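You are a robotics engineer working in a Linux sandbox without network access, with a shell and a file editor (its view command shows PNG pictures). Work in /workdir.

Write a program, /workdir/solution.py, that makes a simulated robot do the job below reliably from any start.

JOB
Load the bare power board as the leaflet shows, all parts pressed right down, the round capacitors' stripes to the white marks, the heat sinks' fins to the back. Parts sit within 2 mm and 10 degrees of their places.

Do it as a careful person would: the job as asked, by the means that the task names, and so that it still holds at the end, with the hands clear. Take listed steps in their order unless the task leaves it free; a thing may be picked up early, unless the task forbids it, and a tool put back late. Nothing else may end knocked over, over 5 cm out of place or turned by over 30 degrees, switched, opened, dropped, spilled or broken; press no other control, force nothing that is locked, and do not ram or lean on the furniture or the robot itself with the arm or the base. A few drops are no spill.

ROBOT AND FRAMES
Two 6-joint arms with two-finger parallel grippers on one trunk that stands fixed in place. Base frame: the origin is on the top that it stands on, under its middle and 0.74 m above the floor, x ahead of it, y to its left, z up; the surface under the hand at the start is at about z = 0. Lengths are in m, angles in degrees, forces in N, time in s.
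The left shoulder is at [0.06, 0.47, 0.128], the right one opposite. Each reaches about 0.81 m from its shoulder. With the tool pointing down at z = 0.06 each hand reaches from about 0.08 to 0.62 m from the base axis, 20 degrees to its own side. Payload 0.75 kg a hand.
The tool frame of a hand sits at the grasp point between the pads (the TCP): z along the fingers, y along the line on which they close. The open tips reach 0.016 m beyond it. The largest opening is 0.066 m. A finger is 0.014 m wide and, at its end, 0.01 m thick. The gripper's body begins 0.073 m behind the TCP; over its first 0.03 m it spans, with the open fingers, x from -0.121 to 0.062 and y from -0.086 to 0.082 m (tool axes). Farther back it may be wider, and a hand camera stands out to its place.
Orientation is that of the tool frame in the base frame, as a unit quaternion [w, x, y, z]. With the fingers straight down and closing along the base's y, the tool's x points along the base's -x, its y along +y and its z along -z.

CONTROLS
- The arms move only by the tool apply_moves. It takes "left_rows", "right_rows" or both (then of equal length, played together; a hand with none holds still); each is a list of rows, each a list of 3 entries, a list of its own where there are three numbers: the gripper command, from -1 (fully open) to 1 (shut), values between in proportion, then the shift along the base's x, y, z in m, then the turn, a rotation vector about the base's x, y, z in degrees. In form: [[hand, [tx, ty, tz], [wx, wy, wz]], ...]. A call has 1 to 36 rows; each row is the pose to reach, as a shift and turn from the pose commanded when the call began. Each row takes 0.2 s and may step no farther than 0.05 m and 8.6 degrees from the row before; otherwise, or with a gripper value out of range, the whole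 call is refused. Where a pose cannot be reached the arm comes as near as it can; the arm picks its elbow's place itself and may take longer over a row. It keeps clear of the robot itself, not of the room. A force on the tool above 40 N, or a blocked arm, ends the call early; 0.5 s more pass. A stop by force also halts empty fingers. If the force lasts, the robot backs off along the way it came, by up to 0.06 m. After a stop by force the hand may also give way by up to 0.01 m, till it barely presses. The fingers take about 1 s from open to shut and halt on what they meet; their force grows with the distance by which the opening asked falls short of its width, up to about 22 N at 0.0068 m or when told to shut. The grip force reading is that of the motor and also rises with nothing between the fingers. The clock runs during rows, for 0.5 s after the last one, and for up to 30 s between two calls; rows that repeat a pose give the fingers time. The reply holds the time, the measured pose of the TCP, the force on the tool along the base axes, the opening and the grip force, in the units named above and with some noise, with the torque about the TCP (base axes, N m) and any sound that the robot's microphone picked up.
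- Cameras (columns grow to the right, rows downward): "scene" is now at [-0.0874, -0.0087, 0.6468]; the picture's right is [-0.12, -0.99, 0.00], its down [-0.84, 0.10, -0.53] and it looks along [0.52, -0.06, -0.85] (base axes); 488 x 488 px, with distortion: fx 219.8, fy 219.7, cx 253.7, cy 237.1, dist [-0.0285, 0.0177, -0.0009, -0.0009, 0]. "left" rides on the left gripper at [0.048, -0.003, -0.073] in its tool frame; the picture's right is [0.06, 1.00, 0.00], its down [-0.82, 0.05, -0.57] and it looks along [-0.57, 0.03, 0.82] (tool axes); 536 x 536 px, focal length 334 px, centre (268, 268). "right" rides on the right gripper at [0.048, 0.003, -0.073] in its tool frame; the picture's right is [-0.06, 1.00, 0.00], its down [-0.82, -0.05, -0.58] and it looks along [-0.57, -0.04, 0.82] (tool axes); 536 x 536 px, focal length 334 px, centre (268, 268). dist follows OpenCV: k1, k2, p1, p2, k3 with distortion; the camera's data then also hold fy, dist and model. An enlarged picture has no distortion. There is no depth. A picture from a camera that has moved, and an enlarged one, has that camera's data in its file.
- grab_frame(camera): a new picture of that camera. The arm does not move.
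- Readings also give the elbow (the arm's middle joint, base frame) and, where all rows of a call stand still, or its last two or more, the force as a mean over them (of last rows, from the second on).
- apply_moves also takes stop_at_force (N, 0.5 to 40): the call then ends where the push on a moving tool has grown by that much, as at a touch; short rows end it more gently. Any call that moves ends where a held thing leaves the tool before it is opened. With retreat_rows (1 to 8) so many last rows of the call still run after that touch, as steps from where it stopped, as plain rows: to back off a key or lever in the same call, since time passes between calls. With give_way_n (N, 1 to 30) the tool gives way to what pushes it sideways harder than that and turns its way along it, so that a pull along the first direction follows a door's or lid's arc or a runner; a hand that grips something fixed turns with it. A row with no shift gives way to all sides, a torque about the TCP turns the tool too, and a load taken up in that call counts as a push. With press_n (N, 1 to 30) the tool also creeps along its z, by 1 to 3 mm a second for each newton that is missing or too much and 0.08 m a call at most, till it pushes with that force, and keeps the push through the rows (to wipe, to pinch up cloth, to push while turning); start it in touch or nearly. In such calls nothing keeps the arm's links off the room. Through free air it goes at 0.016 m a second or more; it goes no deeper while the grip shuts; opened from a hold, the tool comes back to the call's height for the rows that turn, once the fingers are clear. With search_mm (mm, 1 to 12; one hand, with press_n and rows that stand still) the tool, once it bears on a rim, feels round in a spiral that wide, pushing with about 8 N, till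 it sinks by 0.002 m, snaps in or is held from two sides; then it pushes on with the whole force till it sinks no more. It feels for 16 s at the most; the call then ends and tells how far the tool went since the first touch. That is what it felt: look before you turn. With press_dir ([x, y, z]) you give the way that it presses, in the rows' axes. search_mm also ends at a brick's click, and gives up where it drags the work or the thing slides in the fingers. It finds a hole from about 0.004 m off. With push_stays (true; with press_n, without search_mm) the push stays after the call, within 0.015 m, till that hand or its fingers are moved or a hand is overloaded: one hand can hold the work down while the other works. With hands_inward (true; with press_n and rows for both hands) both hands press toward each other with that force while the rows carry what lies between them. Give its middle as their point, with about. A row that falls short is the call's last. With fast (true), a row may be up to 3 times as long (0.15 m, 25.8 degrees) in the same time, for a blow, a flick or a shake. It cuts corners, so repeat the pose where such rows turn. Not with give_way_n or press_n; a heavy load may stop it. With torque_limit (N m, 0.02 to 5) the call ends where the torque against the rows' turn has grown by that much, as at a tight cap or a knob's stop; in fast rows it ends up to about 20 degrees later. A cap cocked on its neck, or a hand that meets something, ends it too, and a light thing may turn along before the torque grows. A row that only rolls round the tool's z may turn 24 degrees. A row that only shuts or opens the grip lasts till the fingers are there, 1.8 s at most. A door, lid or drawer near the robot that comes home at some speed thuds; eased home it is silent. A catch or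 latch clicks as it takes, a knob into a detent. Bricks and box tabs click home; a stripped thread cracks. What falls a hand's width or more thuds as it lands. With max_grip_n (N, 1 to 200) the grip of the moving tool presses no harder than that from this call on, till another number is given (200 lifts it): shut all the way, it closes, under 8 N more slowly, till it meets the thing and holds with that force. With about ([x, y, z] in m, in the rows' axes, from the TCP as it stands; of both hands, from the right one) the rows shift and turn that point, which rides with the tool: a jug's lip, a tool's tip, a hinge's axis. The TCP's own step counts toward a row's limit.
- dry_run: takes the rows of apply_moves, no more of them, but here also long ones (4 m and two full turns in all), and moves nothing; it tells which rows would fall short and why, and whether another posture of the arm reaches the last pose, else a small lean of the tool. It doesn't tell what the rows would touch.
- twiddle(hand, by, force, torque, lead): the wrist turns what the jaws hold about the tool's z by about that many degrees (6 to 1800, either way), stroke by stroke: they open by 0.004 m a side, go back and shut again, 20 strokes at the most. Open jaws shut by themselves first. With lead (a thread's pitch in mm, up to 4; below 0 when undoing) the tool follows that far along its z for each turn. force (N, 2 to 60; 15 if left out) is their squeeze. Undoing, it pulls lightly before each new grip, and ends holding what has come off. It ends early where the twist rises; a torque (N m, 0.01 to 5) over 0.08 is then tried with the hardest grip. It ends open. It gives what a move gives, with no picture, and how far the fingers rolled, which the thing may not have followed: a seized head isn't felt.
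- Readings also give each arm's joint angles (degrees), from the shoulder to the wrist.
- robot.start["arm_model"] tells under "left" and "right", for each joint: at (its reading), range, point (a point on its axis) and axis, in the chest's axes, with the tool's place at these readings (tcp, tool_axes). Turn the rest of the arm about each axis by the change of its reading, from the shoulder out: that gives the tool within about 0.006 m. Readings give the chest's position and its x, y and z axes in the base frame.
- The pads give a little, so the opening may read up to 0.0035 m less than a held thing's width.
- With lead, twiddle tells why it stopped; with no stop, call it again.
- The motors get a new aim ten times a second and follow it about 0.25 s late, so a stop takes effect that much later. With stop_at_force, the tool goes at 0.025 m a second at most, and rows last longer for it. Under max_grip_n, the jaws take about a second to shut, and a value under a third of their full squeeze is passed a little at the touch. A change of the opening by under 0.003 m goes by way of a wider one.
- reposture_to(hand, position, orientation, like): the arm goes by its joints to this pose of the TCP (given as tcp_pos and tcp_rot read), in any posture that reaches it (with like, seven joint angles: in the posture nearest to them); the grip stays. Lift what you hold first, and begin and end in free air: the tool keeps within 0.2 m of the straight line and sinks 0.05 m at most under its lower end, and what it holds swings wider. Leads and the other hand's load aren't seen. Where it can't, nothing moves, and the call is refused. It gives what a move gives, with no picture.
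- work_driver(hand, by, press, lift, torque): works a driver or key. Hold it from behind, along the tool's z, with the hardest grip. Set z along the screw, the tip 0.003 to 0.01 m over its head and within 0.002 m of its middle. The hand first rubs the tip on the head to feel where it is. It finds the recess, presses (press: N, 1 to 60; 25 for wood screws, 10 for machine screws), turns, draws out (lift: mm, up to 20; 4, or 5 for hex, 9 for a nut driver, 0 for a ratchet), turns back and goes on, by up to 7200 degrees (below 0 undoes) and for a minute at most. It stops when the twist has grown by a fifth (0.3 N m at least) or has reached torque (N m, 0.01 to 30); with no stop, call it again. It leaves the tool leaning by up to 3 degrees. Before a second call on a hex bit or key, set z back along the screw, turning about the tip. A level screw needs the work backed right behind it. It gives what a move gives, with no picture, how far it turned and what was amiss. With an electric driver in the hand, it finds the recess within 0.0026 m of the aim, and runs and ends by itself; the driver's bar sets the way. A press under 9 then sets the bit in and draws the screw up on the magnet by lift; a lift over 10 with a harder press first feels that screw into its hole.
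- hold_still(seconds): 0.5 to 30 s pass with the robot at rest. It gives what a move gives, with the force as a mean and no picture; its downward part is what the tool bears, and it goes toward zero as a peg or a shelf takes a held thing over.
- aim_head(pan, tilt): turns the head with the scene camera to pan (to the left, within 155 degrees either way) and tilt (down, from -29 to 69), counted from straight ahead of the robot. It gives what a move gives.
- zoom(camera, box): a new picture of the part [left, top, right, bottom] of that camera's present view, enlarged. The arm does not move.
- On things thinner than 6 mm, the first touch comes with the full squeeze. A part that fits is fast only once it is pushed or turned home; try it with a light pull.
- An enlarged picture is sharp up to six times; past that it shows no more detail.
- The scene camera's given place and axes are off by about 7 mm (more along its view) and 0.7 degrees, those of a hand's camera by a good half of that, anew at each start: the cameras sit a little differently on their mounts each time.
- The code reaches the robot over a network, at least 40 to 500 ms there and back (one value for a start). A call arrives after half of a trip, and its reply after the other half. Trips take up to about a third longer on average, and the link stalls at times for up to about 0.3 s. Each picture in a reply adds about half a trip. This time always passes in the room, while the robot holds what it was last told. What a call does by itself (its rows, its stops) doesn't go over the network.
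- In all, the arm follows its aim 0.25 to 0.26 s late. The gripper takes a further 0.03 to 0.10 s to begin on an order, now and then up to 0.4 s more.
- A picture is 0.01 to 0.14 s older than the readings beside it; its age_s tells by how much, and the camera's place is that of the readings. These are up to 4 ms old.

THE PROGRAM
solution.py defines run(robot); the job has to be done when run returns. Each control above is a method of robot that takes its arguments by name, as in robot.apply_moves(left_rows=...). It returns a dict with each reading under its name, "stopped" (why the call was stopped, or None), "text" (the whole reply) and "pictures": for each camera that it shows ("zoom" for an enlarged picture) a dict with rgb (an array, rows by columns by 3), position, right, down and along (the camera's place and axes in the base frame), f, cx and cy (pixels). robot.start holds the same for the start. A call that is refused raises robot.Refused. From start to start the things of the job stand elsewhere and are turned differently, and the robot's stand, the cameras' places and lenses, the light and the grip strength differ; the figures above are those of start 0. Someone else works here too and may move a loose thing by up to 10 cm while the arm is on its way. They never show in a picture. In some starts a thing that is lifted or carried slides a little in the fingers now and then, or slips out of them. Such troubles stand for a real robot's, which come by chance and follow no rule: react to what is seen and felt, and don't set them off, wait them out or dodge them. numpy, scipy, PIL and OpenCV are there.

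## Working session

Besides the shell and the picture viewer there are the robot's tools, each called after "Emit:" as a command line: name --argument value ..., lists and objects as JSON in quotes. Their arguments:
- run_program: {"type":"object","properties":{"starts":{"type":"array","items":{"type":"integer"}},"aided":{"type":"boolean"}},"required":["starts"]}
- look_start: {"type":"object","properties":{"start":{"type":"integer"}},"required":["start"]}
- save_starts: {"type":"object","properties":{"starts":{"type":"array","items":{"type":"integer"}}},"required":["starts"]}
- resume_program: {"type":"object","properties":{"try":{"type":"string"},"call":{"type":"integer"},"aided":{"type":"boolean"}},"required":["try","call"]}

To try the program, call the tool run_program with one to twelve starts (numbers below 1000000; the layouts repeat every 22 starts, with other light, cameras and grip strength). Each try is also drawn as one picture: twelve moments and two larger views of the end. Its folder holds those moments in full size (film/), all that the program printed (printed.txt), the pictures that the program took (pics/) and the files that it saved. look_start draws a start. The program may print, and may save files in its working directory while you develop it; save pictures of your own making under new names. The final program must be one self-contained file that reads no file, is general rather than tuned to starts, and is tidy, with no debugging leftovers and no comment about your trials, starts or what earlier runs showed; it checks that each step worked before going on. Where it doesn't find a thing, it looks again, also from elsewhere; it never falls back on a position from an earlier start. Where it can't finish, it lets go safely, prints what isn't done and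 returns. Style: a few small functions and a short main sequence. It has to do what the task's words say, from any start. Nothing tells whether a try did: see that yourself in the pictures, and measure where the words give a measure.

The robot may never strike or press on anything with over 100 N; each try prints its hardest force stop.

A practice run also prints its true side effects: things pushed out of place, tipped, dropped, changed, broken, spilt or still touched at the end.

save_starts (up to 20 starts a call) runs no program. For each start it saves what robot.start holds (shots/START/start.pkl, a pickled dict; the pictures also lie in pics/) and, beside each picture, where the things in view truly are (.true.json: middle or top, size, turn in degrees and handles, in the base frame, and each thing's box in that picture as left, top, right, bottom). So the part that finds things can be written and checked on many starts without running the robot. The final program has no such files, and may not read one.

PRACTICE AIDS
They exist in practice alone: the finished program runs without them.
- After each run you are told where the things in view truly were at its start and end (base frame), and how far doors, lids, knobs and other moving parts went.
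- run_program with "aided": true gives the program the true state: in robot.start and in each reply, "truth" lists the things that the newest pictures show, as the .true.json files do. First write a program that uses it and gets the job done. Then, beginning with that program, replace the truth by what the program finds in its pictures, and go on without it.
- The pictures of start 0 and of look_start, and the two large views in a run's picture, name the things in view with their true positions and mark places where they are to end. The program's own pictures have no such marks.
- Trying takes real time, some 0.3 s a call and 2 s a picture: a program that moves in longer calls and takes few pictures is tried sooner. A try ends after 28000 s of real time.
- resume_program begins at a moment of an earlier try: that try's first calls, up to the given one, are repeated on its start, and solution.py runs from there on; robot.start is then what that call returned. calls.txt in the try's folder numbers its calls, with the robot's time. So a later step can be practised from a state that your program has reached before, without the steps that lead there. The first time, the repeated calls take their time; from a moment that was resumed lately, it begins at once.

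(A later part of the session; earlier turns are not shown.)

```bash
cd /workdir; ls; ls src dev runs; wc -l src/*.py
```

```text
dev
pics
runs
shots
solution.py
src
start0
dev:
__pycache__
build.py
cal0.py
cal1.py
ex.py
exp1.py
exp2.py
exp3.py
fake.py
harness.py
kin0.py
lay.py
lib.py
mont.py
st2.py
stiff.py
t_board.py
t_cls.py
t_cls2.py
t_cov.py
t_cov2.py
t_creep.py
t_creep2.py
t_dims.py
t_fit.py
t_fix.py
t_lea.py
t_over.py
t_plan.py
t_raw.py
t_spots.py

runs:
002_start1
003_start0
004_start0
005_start1
005_start2
005_start5
005_start9
006_start1
006_start2
006_start5
006_start9
007_start6
008_start1
008_start16
008_start8
009_start1
009_start8
010_start0
010_start12
010_start13
010_start18
010_start3
010_start6
010_start7
010_start9
011_start0
012_start0
013_start0

src:
00_head.py
10_shapes.py
20_vision.py
25_board.py
30_arm.py
35_rig.py
40_calibrate.py
42_bench.py
45_survey.py
50_plan.py
60_skills.py
70_seat.py
90_main.py
  147 src/00_head.py
  196 src/10_shapes.py
  328 src/20_vision.py
   76 src/25_board.py
  162 src/30_arm.py
  224 src/35_rig.py
   77 src/40_calibrate.py
   62 src/42_bench.py
  143 src/45_survey.py
  230 src/50_plan.py
  141 src/60_skills.py
   60 src/70_seat.py
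   75 src/90_main.py
 1921 total
```

View /tmp/p0.png

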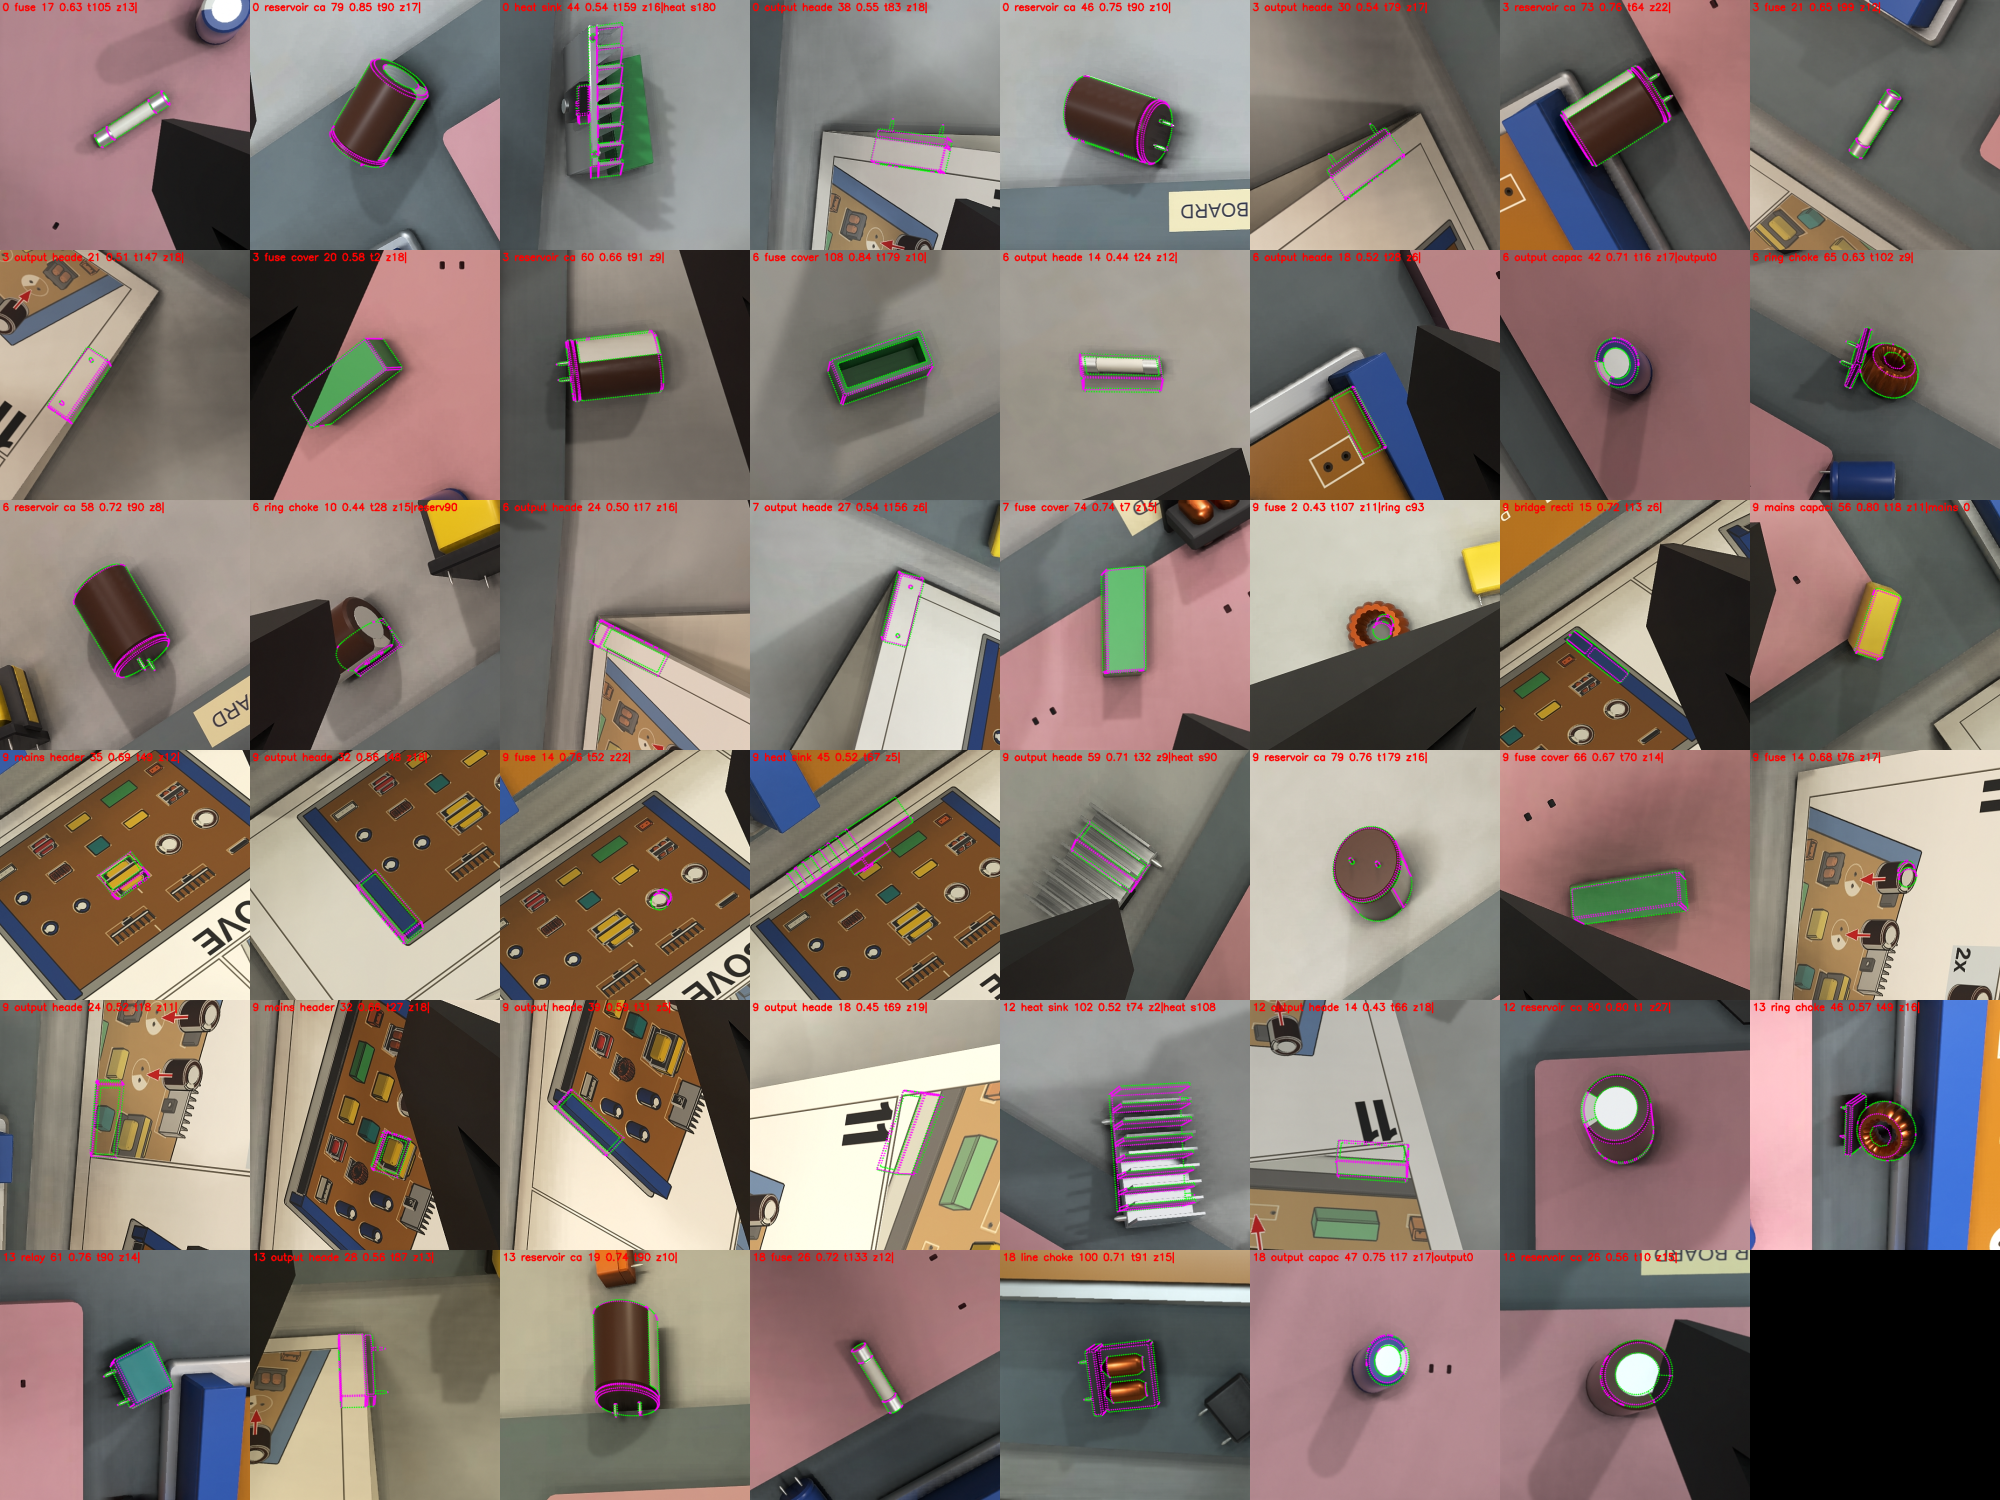

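```bash
cd /workdir; cat src/00_head.py src/10_shapes.py
```

```text
"""Loads the bare power board as its leaflet shows.

The hand cameras are first calibrated on the board's print. Every part is then found by fitting
its shape to pictures, picked up, passed between the hands until it is held the right way up,
guided into its holes by sight, pressed home and checked. Lengths are in mm, angles in radians,
poses are 4x4 matrices. A part's frame has its origin in the middle of its seat, z up.
"""
from collections import Counter, namedtuple
from functools import cached_property, lru_cache
from itertools import permutations, product

import cv2
import numpy as np
from scipy.optimize import least_squares
from scipy.spatial import ConvexHull, HalfspaceIntersection
from scipy.spatial.distance import cdist
from scipy.spatial.transform import Rotation

cv2.setNumThreads(1)
X, Y, Z = np.eye(3)
DEG = np.pi / 180
norm = np.linalg.norm


class Trouble(Exception):
    """A step did not work."""


class Unreachable(Trouble):
    """There is no free way to do a step."""


# ---------------------------------------------------------------- geometry

def pose(rotation=np.eye(3), place=(0, 0, 0)):
    rotation, place = np.asarray(rotation, float), np.asarray(place, float)
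    T = np.zeros(np.broadcast_shapes(rotation.shape[:-2], place.shape[:-1]) + (4, 4))
    T[..., :3, :3], T[..., :3, 3], T[..., 3, 3] = rotation, place, 1
    return T


def shift(vector):
    return pose(place=vector)


def spin(axis, angle):
    """Rotation matrices about a coordinate axis (0, 1, 2)."""
    angle = np.asarray(angle, float)
    R = np.zeros(angle.shape + (3, 3))
    i, j = (axis + 1) % 3, (axis + 2) % 3
    R[..., axis, axis] = 1
    R[..., i, i] = R[..., j, j] = np.cos(angle)
    R[..., j, i] = np.sin(angle)
    R[..., i, j] = -np.sin(angle)
    return R


def turn(rotvec, about=(0, 0, 0)):
    R = cv2.Rodrigues(np.array(rotvec, float))[0]
    return pose(R, about - R @ about)


def nudge(x):
    return shift(x[3:]) @ turn(x[:3])


def rotvec(T):
    return Rotation.from_matrix(T[..., :3, :3]).as_rotvec()


def inv(T):
    R = np.swapaxes(T[..., :3, :3], -1, -2)
    return pose(R, -(R @ T[..., :3, 3:])[..., 0])


def apply(T, points):
    points = np.asarray(points, float)
    if points.ndim == 1:
        return T[..., :3, :3] @ points + T[..., :3, 3]
    return points @ np.swapaxes(T[..., :3, :3], -1, -2) + T[..., None, :3, 3]


def unit(v):
    return v / (norm(v, axis=-1, keepdims=True) + 1e-12)


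def cross(a, b):
    return a[..., [1, 2, 0]] * b[..., [2, 0, 1]] - a[..., [2, 0, 1]] * b[..., [1, 2, 0]]


def facing(z):
    """A rotation whose z axis is the given direction."""
    x = unit(cross(X if abs(z[0]) < 0.8 else Y, z))
    return np.stack([x, cross(z, x), z], 1)


def directions(n):
    """Evenly spread unit vectors."""
    z = 1 - (2 * np.arange(n) + 1) / n
    angle = np.arange(n) * np.pi * (3 - 5 ** 0.5)
    return np.c_[np.sqrt(1 - z * z) * np.cos(angle), np.sqrt(1 - z * z) * np.sin(angle), z]


class Solid:
    """The convex hull of some points."""

    def __init__(self, corners, planes=None):
        if planes is None:
            hull = ConvexHull(corners)
            corners, planes = hull.points[hull.vertices], np.unique(hull.equations.round(5), axis=0)
        self.corners, self.planes = corners, planes

    def at(self, T):
        return Solid(apply(T, self.corners), self.planes @ inv(T))

    def distance(self, points):
        """A lower bound of each point's distance, negative inside."""
        return (self.planes[:, :3] @ points.T + self.planes[:, 3:]).max(0)


def box(x, y, z):
    return Solid(np.array(list(product(x, y, z)), float))


def clearance(points, solids, enough=20.0):
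    """The distance of each point from the nearest solid, as far as it is less than enough."""
    flat = np.ascontiguousarray(points.reshape(-1, 3).T, np.float32)
    result = np.full(flat.shape[1], enough, np.float32)
    least, most = flat.min(1, initial=1e9), flat.max(1, initial=-1e9)
    for solid in solids:
        low, high = solid.corners.min(0) - enough, solid.corners.max(0) + enough
        if (low < most).all() and (high > least).all():
            near = np.flatnonzero(((flat > np.float32(low)[:, None]) & (flat < np.float32(high)[:, None])).all(0))
            result[near] = np.minimum(result[near], solid.distance(flat[:, near].T))
    return result.reshape(points.shape[:-1])


def blocked(points, eye, solids, slack=0.0):
    """Which points are hidden from the eye by the solids."""
    planes = np.concatenate([s.planes for s in solids]).astype(np.float32)
    first = np.cumsum([0] + [len(s.planes) for s in solids[:-1]])
    here = planes[:, :3] @ points.T.astype(np.float32) + (planes[:, 3:] + slack)
    rate = (planes[:, :3] @ eye + planes[:, 3] + slack).astype(np.float32)[:, None] - here
    t = -here / np.where(rate == 0, 1e-9, rate)
    enter = np.maximum.reduceat(np.where(rate < 0, t, 0), first).clip(0)
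    leave = np.minimum.reduceat(np.where(rate >= 0, t, 1), first).clip(None, 1)
    return (enter < leave).any(0)
# ---------------------------------------------------------------- the parts' shapes

Piece = namedtuple("Piece", "corners colour mark", defaults=[False])
PIN = 5.0


def block(x, y, z, colour, bevel=0.0, mark=False):
    """A box with bevelled edges; each extent is a (low, high) pair or a width about zero."""
    low, high = np.array([e if np.ndim(e) else (-e / 2, e / 2) for e in (x, y, z)], float).T
    signs = np.array(list(product((-1, 1), repeat=3)))
    corners = [(low + high) / 2 + signs * ((high - low) / 2 - bevel * (1 - axis)) for axis in (X, Y, Z)]
    return Piece(np.concatenate(corners), colour, mark)


def lathe(profile, colour, axis=2, at=(0, 0, 0), arc=np.pi, sides=32, mark=False):
    """A round body from (radius, height) pairs; with an arc, only the sector about +x."""
    angles = np.linspace(-arc, arc, max(3, round(sides * arc / np.pi)) + 1)
    points = np.array([(r * np.cos(a), r * np.sin(a), h) for r, h in profile for a in angles])
    return Piece(np.roll(points, axis + 1, axis=1) + at, colour, mark)


def cut(piece, axis, level):
    """The piece flattened where it comes closer to zero than the level."""
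    corners = piece.corners.copy()
    corners[:, axis] = np.sign(level) * np.maximum(np.sign(level) * corners[:, axis], abs(level))
    return piece._replace(corners=corners)


def pins(x, y=0.0, radius=0.6):
    profile = [(0.15, -PIN), (radius, 1.5 - PIN), (radius, 0)]
    spots = product((-x, x), {-y, y})
    return [lathe(profile, "pin", at=(a, b, 0), sides=8) for a, b in spots]


def header(length, colour):
    return [block(length, 10, (0, 3.5), colour, 0.6),
            block(length, 10, (3.5, 13), colour, 0.3),
            block(length - 2.8, 7.2, (12, 13.05), "hollow", mark=True)]


def can(radius, height, colour, stripe):
    r, h = radius, height
    return [lathe([(r - 0.6, 0), (r, 0.6), (r, 2), (r - 0.5, 2.6)], colour),
            lathe([(r - 0.5, 2.6), (r, 3.6), (r, h - 1), (r - 1, h)], colour),
            lathe([(r * 0.6, 4), (r + 0.1, 4), (r + 0.1, h - 1), (r - 0.95, h + 0.1), (r * 0.6, h + 0.1)],
                  "white", arc=stripe * DEG, mark=True),
            lathe([(r * 0.62, h - 1), (r * 0.62, h + 0.15)], "metal", mark=True)]


def transformer(base, core, tape, coil, colour):
    winding = block(*coil, colour, 2.0)
    (length, thickness, height), foot = core, base[2][1]
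    return [block(*base, "black", 0.7), block(length - 0.2, thickness, (foot, height - 0.1), "black", 1.0),
            block(length, tape, (foot + 1, height), colour, 0.3, mark=True),
            cut(winding, 1, thickness / 2), cut(winding, 1, -thickness / 2)]


def line_choke():
    profile = [(1.2, 5), (4.1, 7.8), (4.1, 19), (2.6, 21.5)]
    coils = [cut(lathe(profile, "copper", at=(x, side * 4.4, 0), sides=16), 1, side * 3.7)
             for x in (-5.1, 5.1) for side in (-1, 1)]
    return [block(26, 18, (0, 4), "black", 0.7), block(26, 7.4, (4, 25), "black", 1.0), *coils]


def ring_choke():
    middle = (0, 0, 15)
    return [block(22.4, 14, (0, 3), "black", 0.7),
            lathe([(9, -5.5), (11, -3.8), (12, -1.3), (12, 1.3), (11, 3.8), (9, 5.5)], "copper", 1, middle),
            lathe([(4.5, -5.6), (4.5, 5.6)], "hollow", 1, middle, sides=8)]


def heat_sink():
    fins = [block((x - 0.65, x + 0.65), (1.5, 10.5), (0, 30), "metal") for x in np.linspace(-22.35, 22.35, 8)]
    return [block(46, 3, (0, 30), "metal"), *fins, block(10, (-6, -1.5), (0.3, 16), "black", 0.5),
            lathe([(2.3, -6.6), (2.3, -6)], "metal", 1, (0, 0, 12), sides=16, mark=True)]


def fuse():
    caps = [lathe([(3.15, side * 9.5), (3.15, side * 15)], "metal", 0, sides=16) for side in (-1, 1)]
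    return [lathe([(3, -9.5), (3, 9.5)], "white", 0, sides=16), *caps]


def cover():
    return [block(39, 15, (0, 13), "green", 0.6), block(34.4, 10, (-0.05, 1), "hollow", mark=True)]


def wrap(points):
    """A solid of at most 26 faces around the points."""
    normals = unit(np.array([n for n in product((-1, 0, 1), repeat=3) if any(n)], float))
    planes = np.c_[normals, -(points @ normals.T).max(0)]
    return Solid(HalfspaceIntersection(planes, points.mean(0)).intersections, planes)


class Shape:
    """Convex pieces, with samples of their edges and faces for fitting to pictures."""

    def __init__(self, pieces):
        self.pieces = pieces
        self.solids = [Solid(p.corners) for p in pieces]
        self.corners = np.concatenate([p.corners for p in pieces])
        body = np.concatenate([p.corners for p in pieces if p.colour != "pin" and not p.mark])
        self.middle = (body.min(0) + body.max(0)) / 2
        self.half = np.ptp(body, axis=0) / 2
        self.radius = norm(self.corners - self.middle, axis=1).max()
        self.colours = sorted({p.colour for p in pieces})
        self.hull = wrap(self.corners)

    def edges_of(self, k):
        """Rows of point, tangent, both faces' normals, weight as an outline, weight as a crease."""
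        piece, rows = self.pieces[k], []
        hull = ConvexHull(piece.corners)
        for face, others in enumerate(hull.neighbors):
            for corner, other in enumerate(others):
                n1, n2 = hull.equations[[face, other], :3]
                if other > face and n1 @ n2 < 0.9995:
                    a, b = piece.corners[np.delete(hull.simplices[face], corner)]
                    count = int(norm(b - a) / 0.9) + 1
                    step = norm(b - a) / count * (1.5 if piece.colour == "pin" else 1)
                    crease = 0 if n1 @ n2 > 0.8 or piece.colour == "pin" else 0.2 if n1 @ n2 > 0.5 else 0.45
                    crease = 1 if piece.mark and n1 @ n2 < 0.3 else crease
                    rows += [[*(a + (b - a) * (i + 0.5) / count), *unit(b - a), *n1, *n2, step, step * crease]
                             for i in range(count)]
        rows = np.array(rows)
        for j, other in enumerate(self.pieces):
            if j != k:
                depth = -self.solids[j].distance(rows[:, :3])
                rows[depth > 0.04, 12:] = 0
                rows[depth > -0.2, 12:] *= 0.3 if other.colour == piece.colour else 1
        return rows[rows[:, 12] > 0]

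    def faces_of(self, k):
        """Rows of point, normal times area, colour number."""
        piece, rng = self.pieces[k], np.random.default_rng(0)
        hull = ConvexHull(piece.corners)
        corners = piece.corners[hull.simplices]
        area = norm(cross(corners[:, 1] - corners[:, 0], corners[:, 2] - corners[:, 0]), axis=1) / 2
        count = int(area.sum() / 4) + 1
        face = np.searchsorted(np.cumsum(area), (np.arange(count) + 0.5) / count * area.sum())
        points = np.einsum("ni,nij->nj", rng.dirichlet([1, 1, 1], count), corners[face])
        rows = np.c_[points, hull.equations[face, :3] * area.sum() / count,
                     np.full(count, self.colours.index(piece.colour))]
        buried = [solid.distance(points) < 0.01 for j, solid in enumerate(self.solids) if j != k]
        return rows[~np.any(buried, axis=0)]

    @cached_property
    def edges(self):
        return np.concatenate([self.edges_of(k) for k in range(len(self.pieces))])

    @cached_property
    def faces(self):
        return np.concatenate([self.faces_of(k) for k in range(len(self.pieces))])

    def edges_from(self, eye):
        """Points, tangents and weights of the edges that show from an eye in the shape's frame."""
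        rows = self.edges
        sight = eye - rows[:, :3]
        front1, front2 = (rows[:, 6:9] * sight).sum(1) > 0, (rows[:, 9:12] * sight).sum(1) > 0
        weight = np.where(front1 != front2, rows[:, 12], rows[:, 13] * front1)
        rows, weight = rows[weight > 0], weight[weight > 0]
        shown = ~blocked(rows[:, :3], eye, self.solids, 0.12)
        rows, weight = rows[shown], weight[shown]
        weight = weight * norm(cross(rows[:, 3:6], unit(eye - rows[:, :3])), axis=1)
        flat = (unit(rows[:, :3] - eye) @ facing(unit(self.middle - eye)))[:, :2] * norm(self.middle - eye)
        cells = np.unique(np.floor(flat / 1.3) @ (1, 1000), return_inverse=True)[1]
        return rows[:, :3], rows[:, 3:6], weight / np.maximum(1, np.bincount(cells, weight)[cells] / 1.7)

    @staticmethod
    def signal(view, lines, normals):
        return view.contrast(lines, normals[:, None])

    def faces_from(self, eye):
        """Points, apparent areas and colour numbers of the faces that show from an eye."""
        area = (self.faces[:, 3:6] * unit(eye - self.faces[:, :3])).sum(1)
        rows, area = self.faces[area > 0], area[area > 0]
        shown = ~blocked(rows[:, :3], eye, self.solids, 0.03)
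        return rows[shown, :3], area[shown], rows[shown, 6].astype(int)


SHAPES = {name: Shape(pieces) for name, pieces in {
    "fuse": fuse(),
    "fuse cover": cover(),
    "output header": header(28, "white") + pins(10),
    "mains header": header(16, "orange") + pins(4),
    "bridge rectifier": [block(22, 6, (0, 19), "black", 0.9)] + pins(7.55),
    "relay": [block(20, 16, (0, 17), "teal", 0.9)] + pins(6.25),
    "mains capacitor": [block(26, 11, (0, 19), "yellow", 1.0)] + pins(11.25),
    "ring choke": ring_choke() + pins(6.25),
    "line choke": line_choke() + pins(7.5),
    "output capacitor": can(8, 25, "blue", 33) + pins(3.75, radius=0.5),
    "standby transformer": transformer((21.6, 20, (0, 3.2)), (24, 8.8, 20), 5.2, (16, 17.6, (4, 16.6)), "red")
    + pins(7.5, 7),
    "main transformer": transformer((36, 34, (0, 3.5)), (40, 15, 30), 9.2, (27, 30, (4, 25.5)), "yellow")
    + pins(12.5, 13),
    "heat sink": heat_sink() + pins(19, radius=0.9),
    "reservoir capacitor": can(12.5, 35, "brown", 27) + pins(5),
}.items()}
```

```bash
cd /workdir; cat src/20_vision.py src/25_board.py
```

```text
# ---------------------------------------------------------------- fitting shapes to pictures

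HUES = {"yellow": (50, 10, 0.45), "orange": (20, 9, 0.55), "copper": (22, 12, 0.4), "red": (2, 9, 0.47),
        "brown": (12, 14, 0.27), "blue": (224, 16, 0.3), "teal": (177, 14, 0.42), "green": (135, 20, 0.36),
        "foam": (352, 24, 0.15), "board": (32, 9, 0.5)}
UNEVEN = ("copper", "hollow", "metal", "pin")


def soft(x):
    return 0.5 + 0.5 * np.tanh(x)


def sample(image, pixels):
    """Values of an image at an array of (column, row) positions."""
    flat = pixels.astype(np.float32).reshape(len(pixels), -1, 2)
    return cv2.remap(image, flat, None, cv2.INTER_LINEAR).reshape(pixels.shape[:-1] + image.shape[2:])


def likeness(hsv, colour):
    """How well pixels agree with a named colour, from 0 to 1."""
    hue, saturation, value = np.moveaxis(hsv, -1, 0)
    if colour in HUES:
        middle, spread, least = HUES[colour]
        off = (hue - middle + 180) % 360 - 180
        return np.exp(-0.5 * (off / spread) ** 4) * soft((saturation - least) / 0.08)
    grey = soft((0.33 - saturation * np.minimum(1, value / 0.2)) / 0.06)
    if colour == "black":
        return grey * soft((0.42 - value) / 0.1)
    if colour == "white":
        return grey * soft((value - 0.27) / 0.07)
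    return grey if colour == "metal" else np.ones_like(hue)


def colour_gain(hsv, colour):
    """Evidence per mm2: a bright colour speaks for a shape, a grey can only speak against it."""
    return 0.1 * (likeness(hsv, colour) - (0.45 if colour in HUES else 1))


class View:
    """A picture with its camera's pose and the convex things known to block its sight."""

    def __init__(self, rgb, focal, centre, camera, screens=()):
        self.rgb, self.focal, self.centre = rgb, focal, np.array(centre)
        self.camera, self.screens = camera, list(screens)

    @property
    def eye(self):
        return self.camera[:3, 3]

    def moved(self, T):
        return View(self.rgb, self.focal, self.centre, T @ self.camera, [s.at(T) for s in self.screens])

    def project(self, points):
        local = (points - self.eye) @ self.camera[:3, :3]
        return self.centre + self.focal * local[..., :2] / np.maximum(local[..., 2:], 1e-3)

    def rays(self, pixels):
        flat = (np.asarray(pixels, float) - self.centre) / self.focal
        return unit(np.insert(flat, 2, 1, axis=-1) @ self.camera[:3, :3].T)

    def on_level(self, pixels, height):
        rays = self.rays(pixels)
        return self.eye + rays * (height - self.eye[2]) / np.minimum(rays[..., 2:], -1e-3)

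    def shows(self, points, margin=3):
        pixels = self.project(points)
        inside = ((pixels > margin) & (pixels < len(self.rgb) - 1 - margin)).all(-1)
        return inside & ~blocked(points, self.eye, self.screens) if self.screens else inside

    def flattened(self, image, frame, step, half):
        """An image of this view laid on the frame's x-y plane: a square of 2 half + 1 pixels about its origin."""
        lens = np.array([[self.focal, 0, self.centre[0]], [0, self.focal, self.centre[1]], [0, 0, 1]])
        grid = np.array([[step, 0, -step * half], [0, step, -step * half], [0, 0, 0], [0, 0, 1]])
        return cv2.warpPerspective(image, lens @ (inv(self.camera) @ frame @ grid)[:3], (2 * half + 1,) * 2,
                                   flags=cv2.INTER_LINEAR | cv2.WARP_INVERSE_MAP, borderMode=cv2.BORDER_REPLICATE)

    @property
    @lru_cache(maxsize=4)
    def hsv(self):
        return cv2.cvtColor(cv2.GaussianBlur(self.rgb.astype(np.float32) / 255, (0, 0), 1), cv2.COLOR_RGB2HSV)

    @property
    @lru_cache(maxsize=4)
    def slopes(self):
        """Column and row derivatives of log colour, scaled so that a step reads as its height."""
        log = cv2.GaussianBlur(np.log(self.rgb.astype(np.float32) + 25), (0, 0), 1.1)
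        return [cv2.Sobel(log, -1, *order, scale=0.25) for order in ((1, 0), (0, 1))]

    @property
    @lru_cache(maxsize=4)
    def paleness(self):
        return cv2.GaussianBlur(np.log(self.rgb[..., 2].astype(np.float32) + 25), (0, 0), 0.7)

    def contrast(self, pixels, normals):
        """Strength of the edges that run across the normals."""
        dx, dy = (sample(s, pixels) for s in self.slopes)
        nx, ny = normals[..., :1].astype(np.float32), normals[..., 1:].astype(np.float32)
        across, along = dx * nx + dy * ny, dx * ny - dy * nx
        return np.sqrt(np.maximum(np.einsum("...c,...c", across, across) - 3 * np.einsum("...c,...c", along, along), 0))


def support(contrast):
    return contrast ** 2 / (contrast ** 2 + 0.06 ** 2)


def probe(view, points, tangents, reach, steps=10):
    """Pixels on short lines across the given edges, the lines' directions in the picture and in space."""
    pixels = view.project(points)
    along = unit(view.project(points + 0.1 * tangents) - pixels)
    normals = along[:, ::-1] * (-1, 1)
    scale = view.focal / ((points - view.eye) @ view.camera[:3, 2])
    offsets = np.linspace(-reach, reach, 2 * steps + 1)
    lines = pixels[:, None] + normals[:, None] * (scale[:, None] * offsets)[..., None]
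    flat = (pixels - view.centre) / view.focal
    ways = np.c_[normals, -(normals * flat).sum(1)] @ view.camera[:3, :3].T
    return lines, normals, ways


def best_peak(profiles, reach, quality):
    """Offset and merit of the best peak of each profile, the nearer ones being preferred."""
    offsets = np.linspace(-reach, reach, profiles.shape[1])
    left, middle, right = profiles[:, :-2], profiles[:, 1:-1], profiles[:, 2:]
    merit = quality(middle) * ((middle >= left) & (middle > right)) * np.exp(-2 * (offsets[1:-1] / reach) ** 2)
    row, k = np.arange(len(profiles)), merit.argmax(1)
    bend = np.minimum((left - 2 * middle + right)[row, k], -1e-6)
    fine = np.clip(0.5 * (left - right)[row, k] / bend, -0.5, 0.5)
    return offsets[k + 1] + fine * (offsets[1] - offsets[0]), merit[row, k]


def solve_step(jacobian, offsets, weights, scale, stiffness, pull):
    """A robust Gauss-Newton step; the prior has the given stiffness and wants the step `pull`."""
    x = np.zeros(jacobian.shape[1])
    for _ in range(3):
        w = weights / (1 + ((offsets - jacobian @ x) / scale) ** 2)
        x = np.linalg.solve(jacobian.T @ (jacobian * w[:, None]) + stiffness,
                            jacobian.T @ (w * offsets) + stiffness @ pull)
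    return x


def shown_edges(shape, T, view):
    points, tangents, weights = shape.edges_from(apply(inv(T), view.eye))
    keep = view.shows(apply(T, points))
    return points[keep], tangents[keep], weights[keep]


def trust(degrees, mm):
    """The stiffness of a prior pose that may be off by so much about and along each axis."""
    return np.diag(0.4 / np.r_[np.ones(3) * degrees * DEG, np.ones(3) * mm] ** 2)


def refine(shape, T, views, reaches=(2.5, 2, 1.5, 1, 0.7, 0.5), stiffness=trust(20, 4.5)):
    """Moves a pose until the shape's edges lie on those in the views."""
    start = T
    for count, reach in enumerate(reaches):
        if count % 2 == 0:
            edges = [shown_edges(shape, T, view) for view in views]
        middle, rows = apply(T, shape.middle), []
        for view, (points, tangents, weights) in zip(views, edges):
            if len(points):
                points = apply(T, points)
                lines, normals, ways = probe(view, points, tangents @ T[:3, :3].T, reach)
                offsets, merit = best_peak(shape.signal(view, lines, normals), reach,
                                           lambda c: support(c) * (0.6 + 0.4 * np.tanh(c / 0.4)))
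                rows.append(np.c_[cross(points - middle, ways), ways, offsets, merit * weights])
        if not rows:
            break
        rows = np.concatenate(rows)
        pull = np.r_[rotvec(start @ inv(T)), apply(start, shape.middle) - middle]
        x = solve_step(rows[:, :6], rows[:, 6], rows[:, 7], reach / 2.5, stiffness, pull)
        T = shift(x[3:]) @ turn(x[:3], middle) @ T
    return T


def edge_merit(shape, T, view, reach=0.55):
    """The shape's edge points that should show in a view, their weights and how clearly they do."""
    points, tangents, weights = shown_edges(shape, T, view)
    if not len(points):
        return points, weights, weights
    lines, normals, _ = probe(view, apply(T, points), tangents @ T[:3, :3].T, reach, 5)
    return points, weights, best_peak(shape.signal(view, lines, normals), reach, support)[1]


def face_evidence(shape, T, view, edges):
    """Faces should have their colours, and the plain ones no edges but the shape's own."""
    points, areas, colours = shape.faces_from(apply(inv(T), view.eye))
    points = apply(T, points)
    areas, pixels = areas * view.shows(points), view.project(points)
    column, row = pixels.round().astype(int).clip(0, len(view.rgb) - 1).T
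    apart = cdist(pixels, view.project(apply(T, edges))).min(1) * norm(T[:3, 3] - view.eye) / view.focal
    busy = (apart > 1.2) * support(norm(np.c_[view.slopes[0][row, column], view.slopes[1][row, column]], axis=1) / 1.5)
    return sum(areas[colours == k] @ (colour_gain(view.hsv[row, column], c) - 0.5 * busy * (c not in UNEVEN))[colours == k]
               for k, c in enumerate(shape.colours))


def judge(shape, T, views):
    """The evidence that the shape has this pose, and the share of its edges that are seen."""
    score, found, total = 0.0, 0.0, 1e-6
    for view in views:
        points, weights, merit = edge_merit(shape, T, view)
        if len(points):
            score += weights @ (merit - 0.35) + face_evidence(shape, T, view, points)
            found, total = found + weights @ merit, total + weights.sum()
    return score, found / total


@lru_cache(maxsize=None)
def templates(shape):
    """Sparse outlines and colours of a shape from all sides, for the coarse search."""
    def spread(weights, count):
        return np.searchsorted(np.cumsum(weights), (np.arange(count) + 0.5) / count * weights.sum())

    result = []
    for sight in directions(200):
        R, eye = facing(sight).T, shape.middle - 200 * sight
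        points, tangents, weights = shape.edges_from(eye)
        spots, areas, colours = shape.faces_from(eye)
        i, j = spread(weights, 56), spread(areas, 20)
        local = (np.r_[points[i], spots[j]] - shape.middle) @ R.T
        flat = (local[:, 0] + 1j * local[:, 1]) / (1 + local[:, 2] / 200)
        heading = tangents[i] @ R.T
        result.append((R, flat, np.arctan2(heading[:, 0], -heading[:, 1]), colours[j], weights.sum(), areas.sum()))
    return [np.array(column) for column in zip(*result)]


def evidence_maps(shape, view, frame, size):
    """Edge evidence in 12 directions, then colour evidence, on a 1 mm grid in the frame's x-y plane."""
    flat = View(view.flattened(view.rgb, frame, 0.2, 5 * size + 2), 1, (0, 0), frame)
    dx, dy = flat.slopes
    xx, yy, xy = (dx * dx).sum(-1), (dy * dy).sum(-1), (dx * dy).sum(-1)
    strength = support(np.sqrt(np.hypot(xx - yy, 2 * xy)) / 1.5)
    heading = np.arctan2(2 * xy, xx - yy)
    maps = []
    for angle in np.arange(12) * np.pi / 6:
        match = cv2.blur(strength * np.exp(4 * (np.cos(heading - angle) - 1)), (2, 2))
        near = cv2.dilate(match, np.ones((5, 5)))[2::5, 2::5]
        maps.append(0.5 * near + 0.5 * cv2.dilate(near, cv2.getStructuringElement(cv2.MORPH_CROSS, (3, 3))))
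    maps += [colour_gain(flat.hsv[2::5, 2::5], colour) * 5 + 0.5 for colour in shape.colours]
    return (np.array(maps).clip(0, 1) * 255).astype(np.uint8)


def guesses(shape, view, place, slack, count):
    """The likeliest rough poses of a shape whose middle appears within slack of a place."""
    frame = pose(facing(unit(place - view.eye)), place)
    size = int(shape.radius * 1.1 + slack + 2)
    maps = evidence_maps(shape, view, frame, size)
    windows = np.lib.stride_tricks.sliding_window_view(maps, (2 * slack + 1,) * 2, axis=(1, 2))
    rotations, flat, heading, colours, length, area = templates(shape)
    found = []
    for angle in np.arange(30) * np.pi / 15:
        at = flat * np.exp(1j * angle) + (size - slack) * (1 + 1j)
        layer = np.c_[np.round((heading + angle) / np.pi * 12).astype(int) % 12, colours + 12]
        values = windows[layer, at.imag.round().astype(int), at.real.round().astype(int)].reshape(*at.shape, -1)
        edge = values[:, :56].sum(1, dtype=np.uint16) / np.float32(56 * 255)
        tint = values[:, 56:].sum(1, dtype=np.uint16) / np.float32(20 * 255)
        score = (edge - 0.42) * length[:, None] + (tint - 0.5) / 5 * area[:, None]
        for k in np.argsort(-score.max(1))[:12]:
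            row, column = divmod(score[k].argmax(), 2 * slack + 1)
            T = frame @ pose(spin(2, angle) @ rotations[k], (column - slack, row - slack, 0)) @ shift(-shape.middle)
            found.append((score[k].max(), T))
    return distinct(shape, found, count, 20 * DEG, 4)


def distinct(shape, scored, count, angle, distance):
    """The best poses of (score, pose) pairs, without near copies."""
    chosen = []
    for _, T in sorted(scored, key=lambda pair: -pair[0]):
        if not any(np.sum(T[:3, :3] * (U @ twin)[:3, :3]) > 1 + 2 * np.cos(angle)
                   and norm(apply(T, shape.middle) - apply(U, shape.middle)) < distance
                   for U in chosen for twin in twins(shape)):
            chosen.append(T)
            if len(chosen) == count:
                break
    return chosen


@lru_cache(maxsize=None)
def twins(shape):
    """The turns that leave a shape looking the same."""
    if shape is SHAPES["fuse"]:
        return [turn(a * X) @ turn(b * Z) for a in np.arange(12) * np.pi / 6 for b in (0, np.pi)]
    one_way = ("heat sink", "output capacitor", "reservoir capacitor")
    return [np.eye(4)] + [turn(np.pi * Z)] * all(shape is not SHAPES[name] for name in one_way)


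@lru_cache(maxsize=None)
def lookalikes(shape):
    """The turns that leave a shape's body in about the same space."""
    if shape in (SHAPES["output capacitor"], SHAPES["reservoir capacitor"]):
        turns = [spin(0, a) @ spin(2, b) for a in (0, np.pi) for b in np.arange(12) * np.pi / 6]
    else:
        turns = [R for R in Rotation.create_group("O").as_matrix() if abs(abs(R) @ shape.half - shape.half).max() < 3.6]
    return distinct(shape, [(0, pose(R, shape.middle - R @ shape.middle)) for R in turns], 24, 0.1, 1)


Fit = namedtuple("Fit", "score share pose")


def score_of(fit):
    return fit.score


def convincing(fit, name):
    return fit.score > 20 and fit.share > 0.45


def best_fit(shape, starts, views, **options):
    poses = [refine(shape, T, views, **options) for T in starts]
    return max((Fit(*judge(shape, T, views), T) for T in poses), key=score_of)


def best_way_round(shape, fit, views):
    """Tries a fitted shape the other ways round in which it fills about the same space."""
    starts = [fit.pose @ other for other in lookalikes(shape)]
    return max(fit, best_fit(shape, starts, views, reaches=(1.5, 1.5, 1.2, 1, 1, 0.7, 0.7, 0.5)), key=score_of)


def laid_flat(shape, T):
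    """The nearest pose in which one of the shape's axes is upright."""
    k = abs(T[2, :3]).argmax()
    axis = T[:3, k] * np.sign(T[2, k])
    return turn(unit(cross(axis, Z)) * np.arccos(min(axis[2], 1)), apply(T, shape.middle)) @ T


def locate(shape, views, place, slack=8, starts=()):
    """The pose of a shape that lies near a place, whichever way up it is."""
    rough = guesses(shape, views[-1], place, slack, 12)
    flat = distinct(shape, [(-k, laid_flat(shape, T)) for k, T in enumerate(rough)], 5, 8 * DEG, 2)
    return best_way_round(shape, best_fit(shape, [*starts, *rough, *flat], views), views)
# ---------------------------------------------------------------- the board

BOARD_TOP = 37.5
Slot = namedtuple("Slot", "name x y z", defaults=[0.0])
SLOTS = [Slot("fuse", -58, -69, 5.5), Slot("fuse cover", -58, -69),
         Slot("output header", 98, -69), Slot("mains header", -106, -69),
         Slot("bridge rectifier", -100, 64), Slot("relay", 2, -30),
         Slot("mains capacitor", -48, -30), Slot("mains capacitor", -2, -69),
         Slot("ring choke", 52, -30), Slot("line choke", -98, -30),
         Slot("output capacitor", 60, 17), Slot("output capacitor", 100, 17), Slot("output capacitor", 100, -30),
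         Slot("standby transformer", 45, -69), Slot("main transformer", 6, 17),
         Slot("heat sink", -37, 64), Slot("heat sink", 38, 64),
         Slot("reservoir capacitor", -100, 17), Slot("reservoir capacitor", -52, 17)]
CANS = ("output capacitor", "reservoir capacitor")
HOLDER = [box((-127, 127), (-100, 100), (-38, 0)),
          box((-146, -122), (-100, 100), (-38, 8)), box((122, 146), (-100, 100), (-38, 8))]
CLIPS = [box((x - 3, x + 3), (-74, -64), (0, 10)) for x in (-70.3, -45.7)]


class Print:
    """The white outlines on the board, in the board's frame: x to its right, y to its back."""
    middle = np.zeros(3)

    def __init__(self):
        rows = []
        for slot in SLOTS[2:]:
            shape = SHAPES[slot.name]
            centre, (a, b) = np.r_[shape.middle[:2] + slot[1:3], 0], shape.half[:2] + 0.7
            if slot.name in CANS:
                angles = np.arange(85 * DEG, 275 * DEG, 2 / a)
                rows += [np.r_[centre + a * R[:, 0], R[:, 1]] for R in spin(2, angles)]
            else:
                for along, across, length, offset in ((X, Y, a, b), (Y, X, b, a)):
                    rows += [np.r_[centre + t * along + side * offset * across, along]
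                             for side in (-1, 1) for t in np.linspace(2 - length, length - 2, int(length))]
        self.points, self.tangents = np.hsplit(np.array(rows), 2)

    def edges_from(self, eye):
        return self.points, self.tangents, np.full(len(self.points), 2.0)

    @staticmethod
    def signal(view, lines, normals):
        """How much paler each pixel is than both its sides."""
        side = normals[:, None] * max(2.0, view.focal / (view.eye[2] - BOARD_TOP) * 0.9)
        flanks = np.maximum(sample(view.paleness, lines + side), sample(view.paleness, lines - side))
        return np.maximum(sample(view.paleness, lines) - flanks, 0)


PRINT = Print()


def fit_print(T, view, reaches, stiffness):
    T = refine(PRINT, T, [view], reaches, stiffness)
    _, weights, merit = edge_merit(PRINT, T, view, 0.8)
    return Fit(weights @ (merit - 0.3), weights @ merit / (weights.sum() + 1), T)


def search_print(view, centre, span, headings):
    """The board's pose, sought within a span about a centre and at the given headings."""
    frame = shift((*centre[:2], BOARD_TOP))
    flat = cv2.morphologyEx(view.flattened(view.paleness, frame, 0.5, 2 * span + 300), cv2.MORPH_TOPHAT, np.ones((7, 7)))
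    hsv = view.flattened(view.hsv, frame, 2, span // 2 + 75)
    lines = cv2.resize(support(flat / 3), hsv.shape[:2], interpolation=cv2.INTER_AREA)
    lines *= cv2.blur(likeness(hsv, "board"), (7, 7)) + 0.1
    lines = cv2.GaussianBlur(lines, (0, 0), 1) - cv2.GaussianBlur(lines, (0, 0), 4)
    peaks = []
    for heading, scale in product(headings, (0.93, 1, 1.07)):
        template = np.zeros((150, 150), np.float32)
        column, row, _ = (PRINT.points @ spin(2, heading).T * scale / 2 + 75).round().astype(int).clip(0, 149).T
        np.add.at(template, (row, column), 1)
        _, score, _, place = cv2.minMaxLoc(cv2.matchTemplate(lines, template, cv2.TM_CCORR))
        middle = np.r_[centre[:2] + 2 * np.array(place) - span, BOARD_TOP]
        peaks.append((score, pose(spin(2, heading), view.eye + (middle - view.eye) / scale)))
    fits = [fit_print(T, view, (8, 8, 6, 5, 4, 3, 2, 1.5, 1, 1), trust(36, 20))
            for _, T in sorted(peaks, key=lambda peak: -peak[0])[:4]]
    return max(fits, key=score_of)
```

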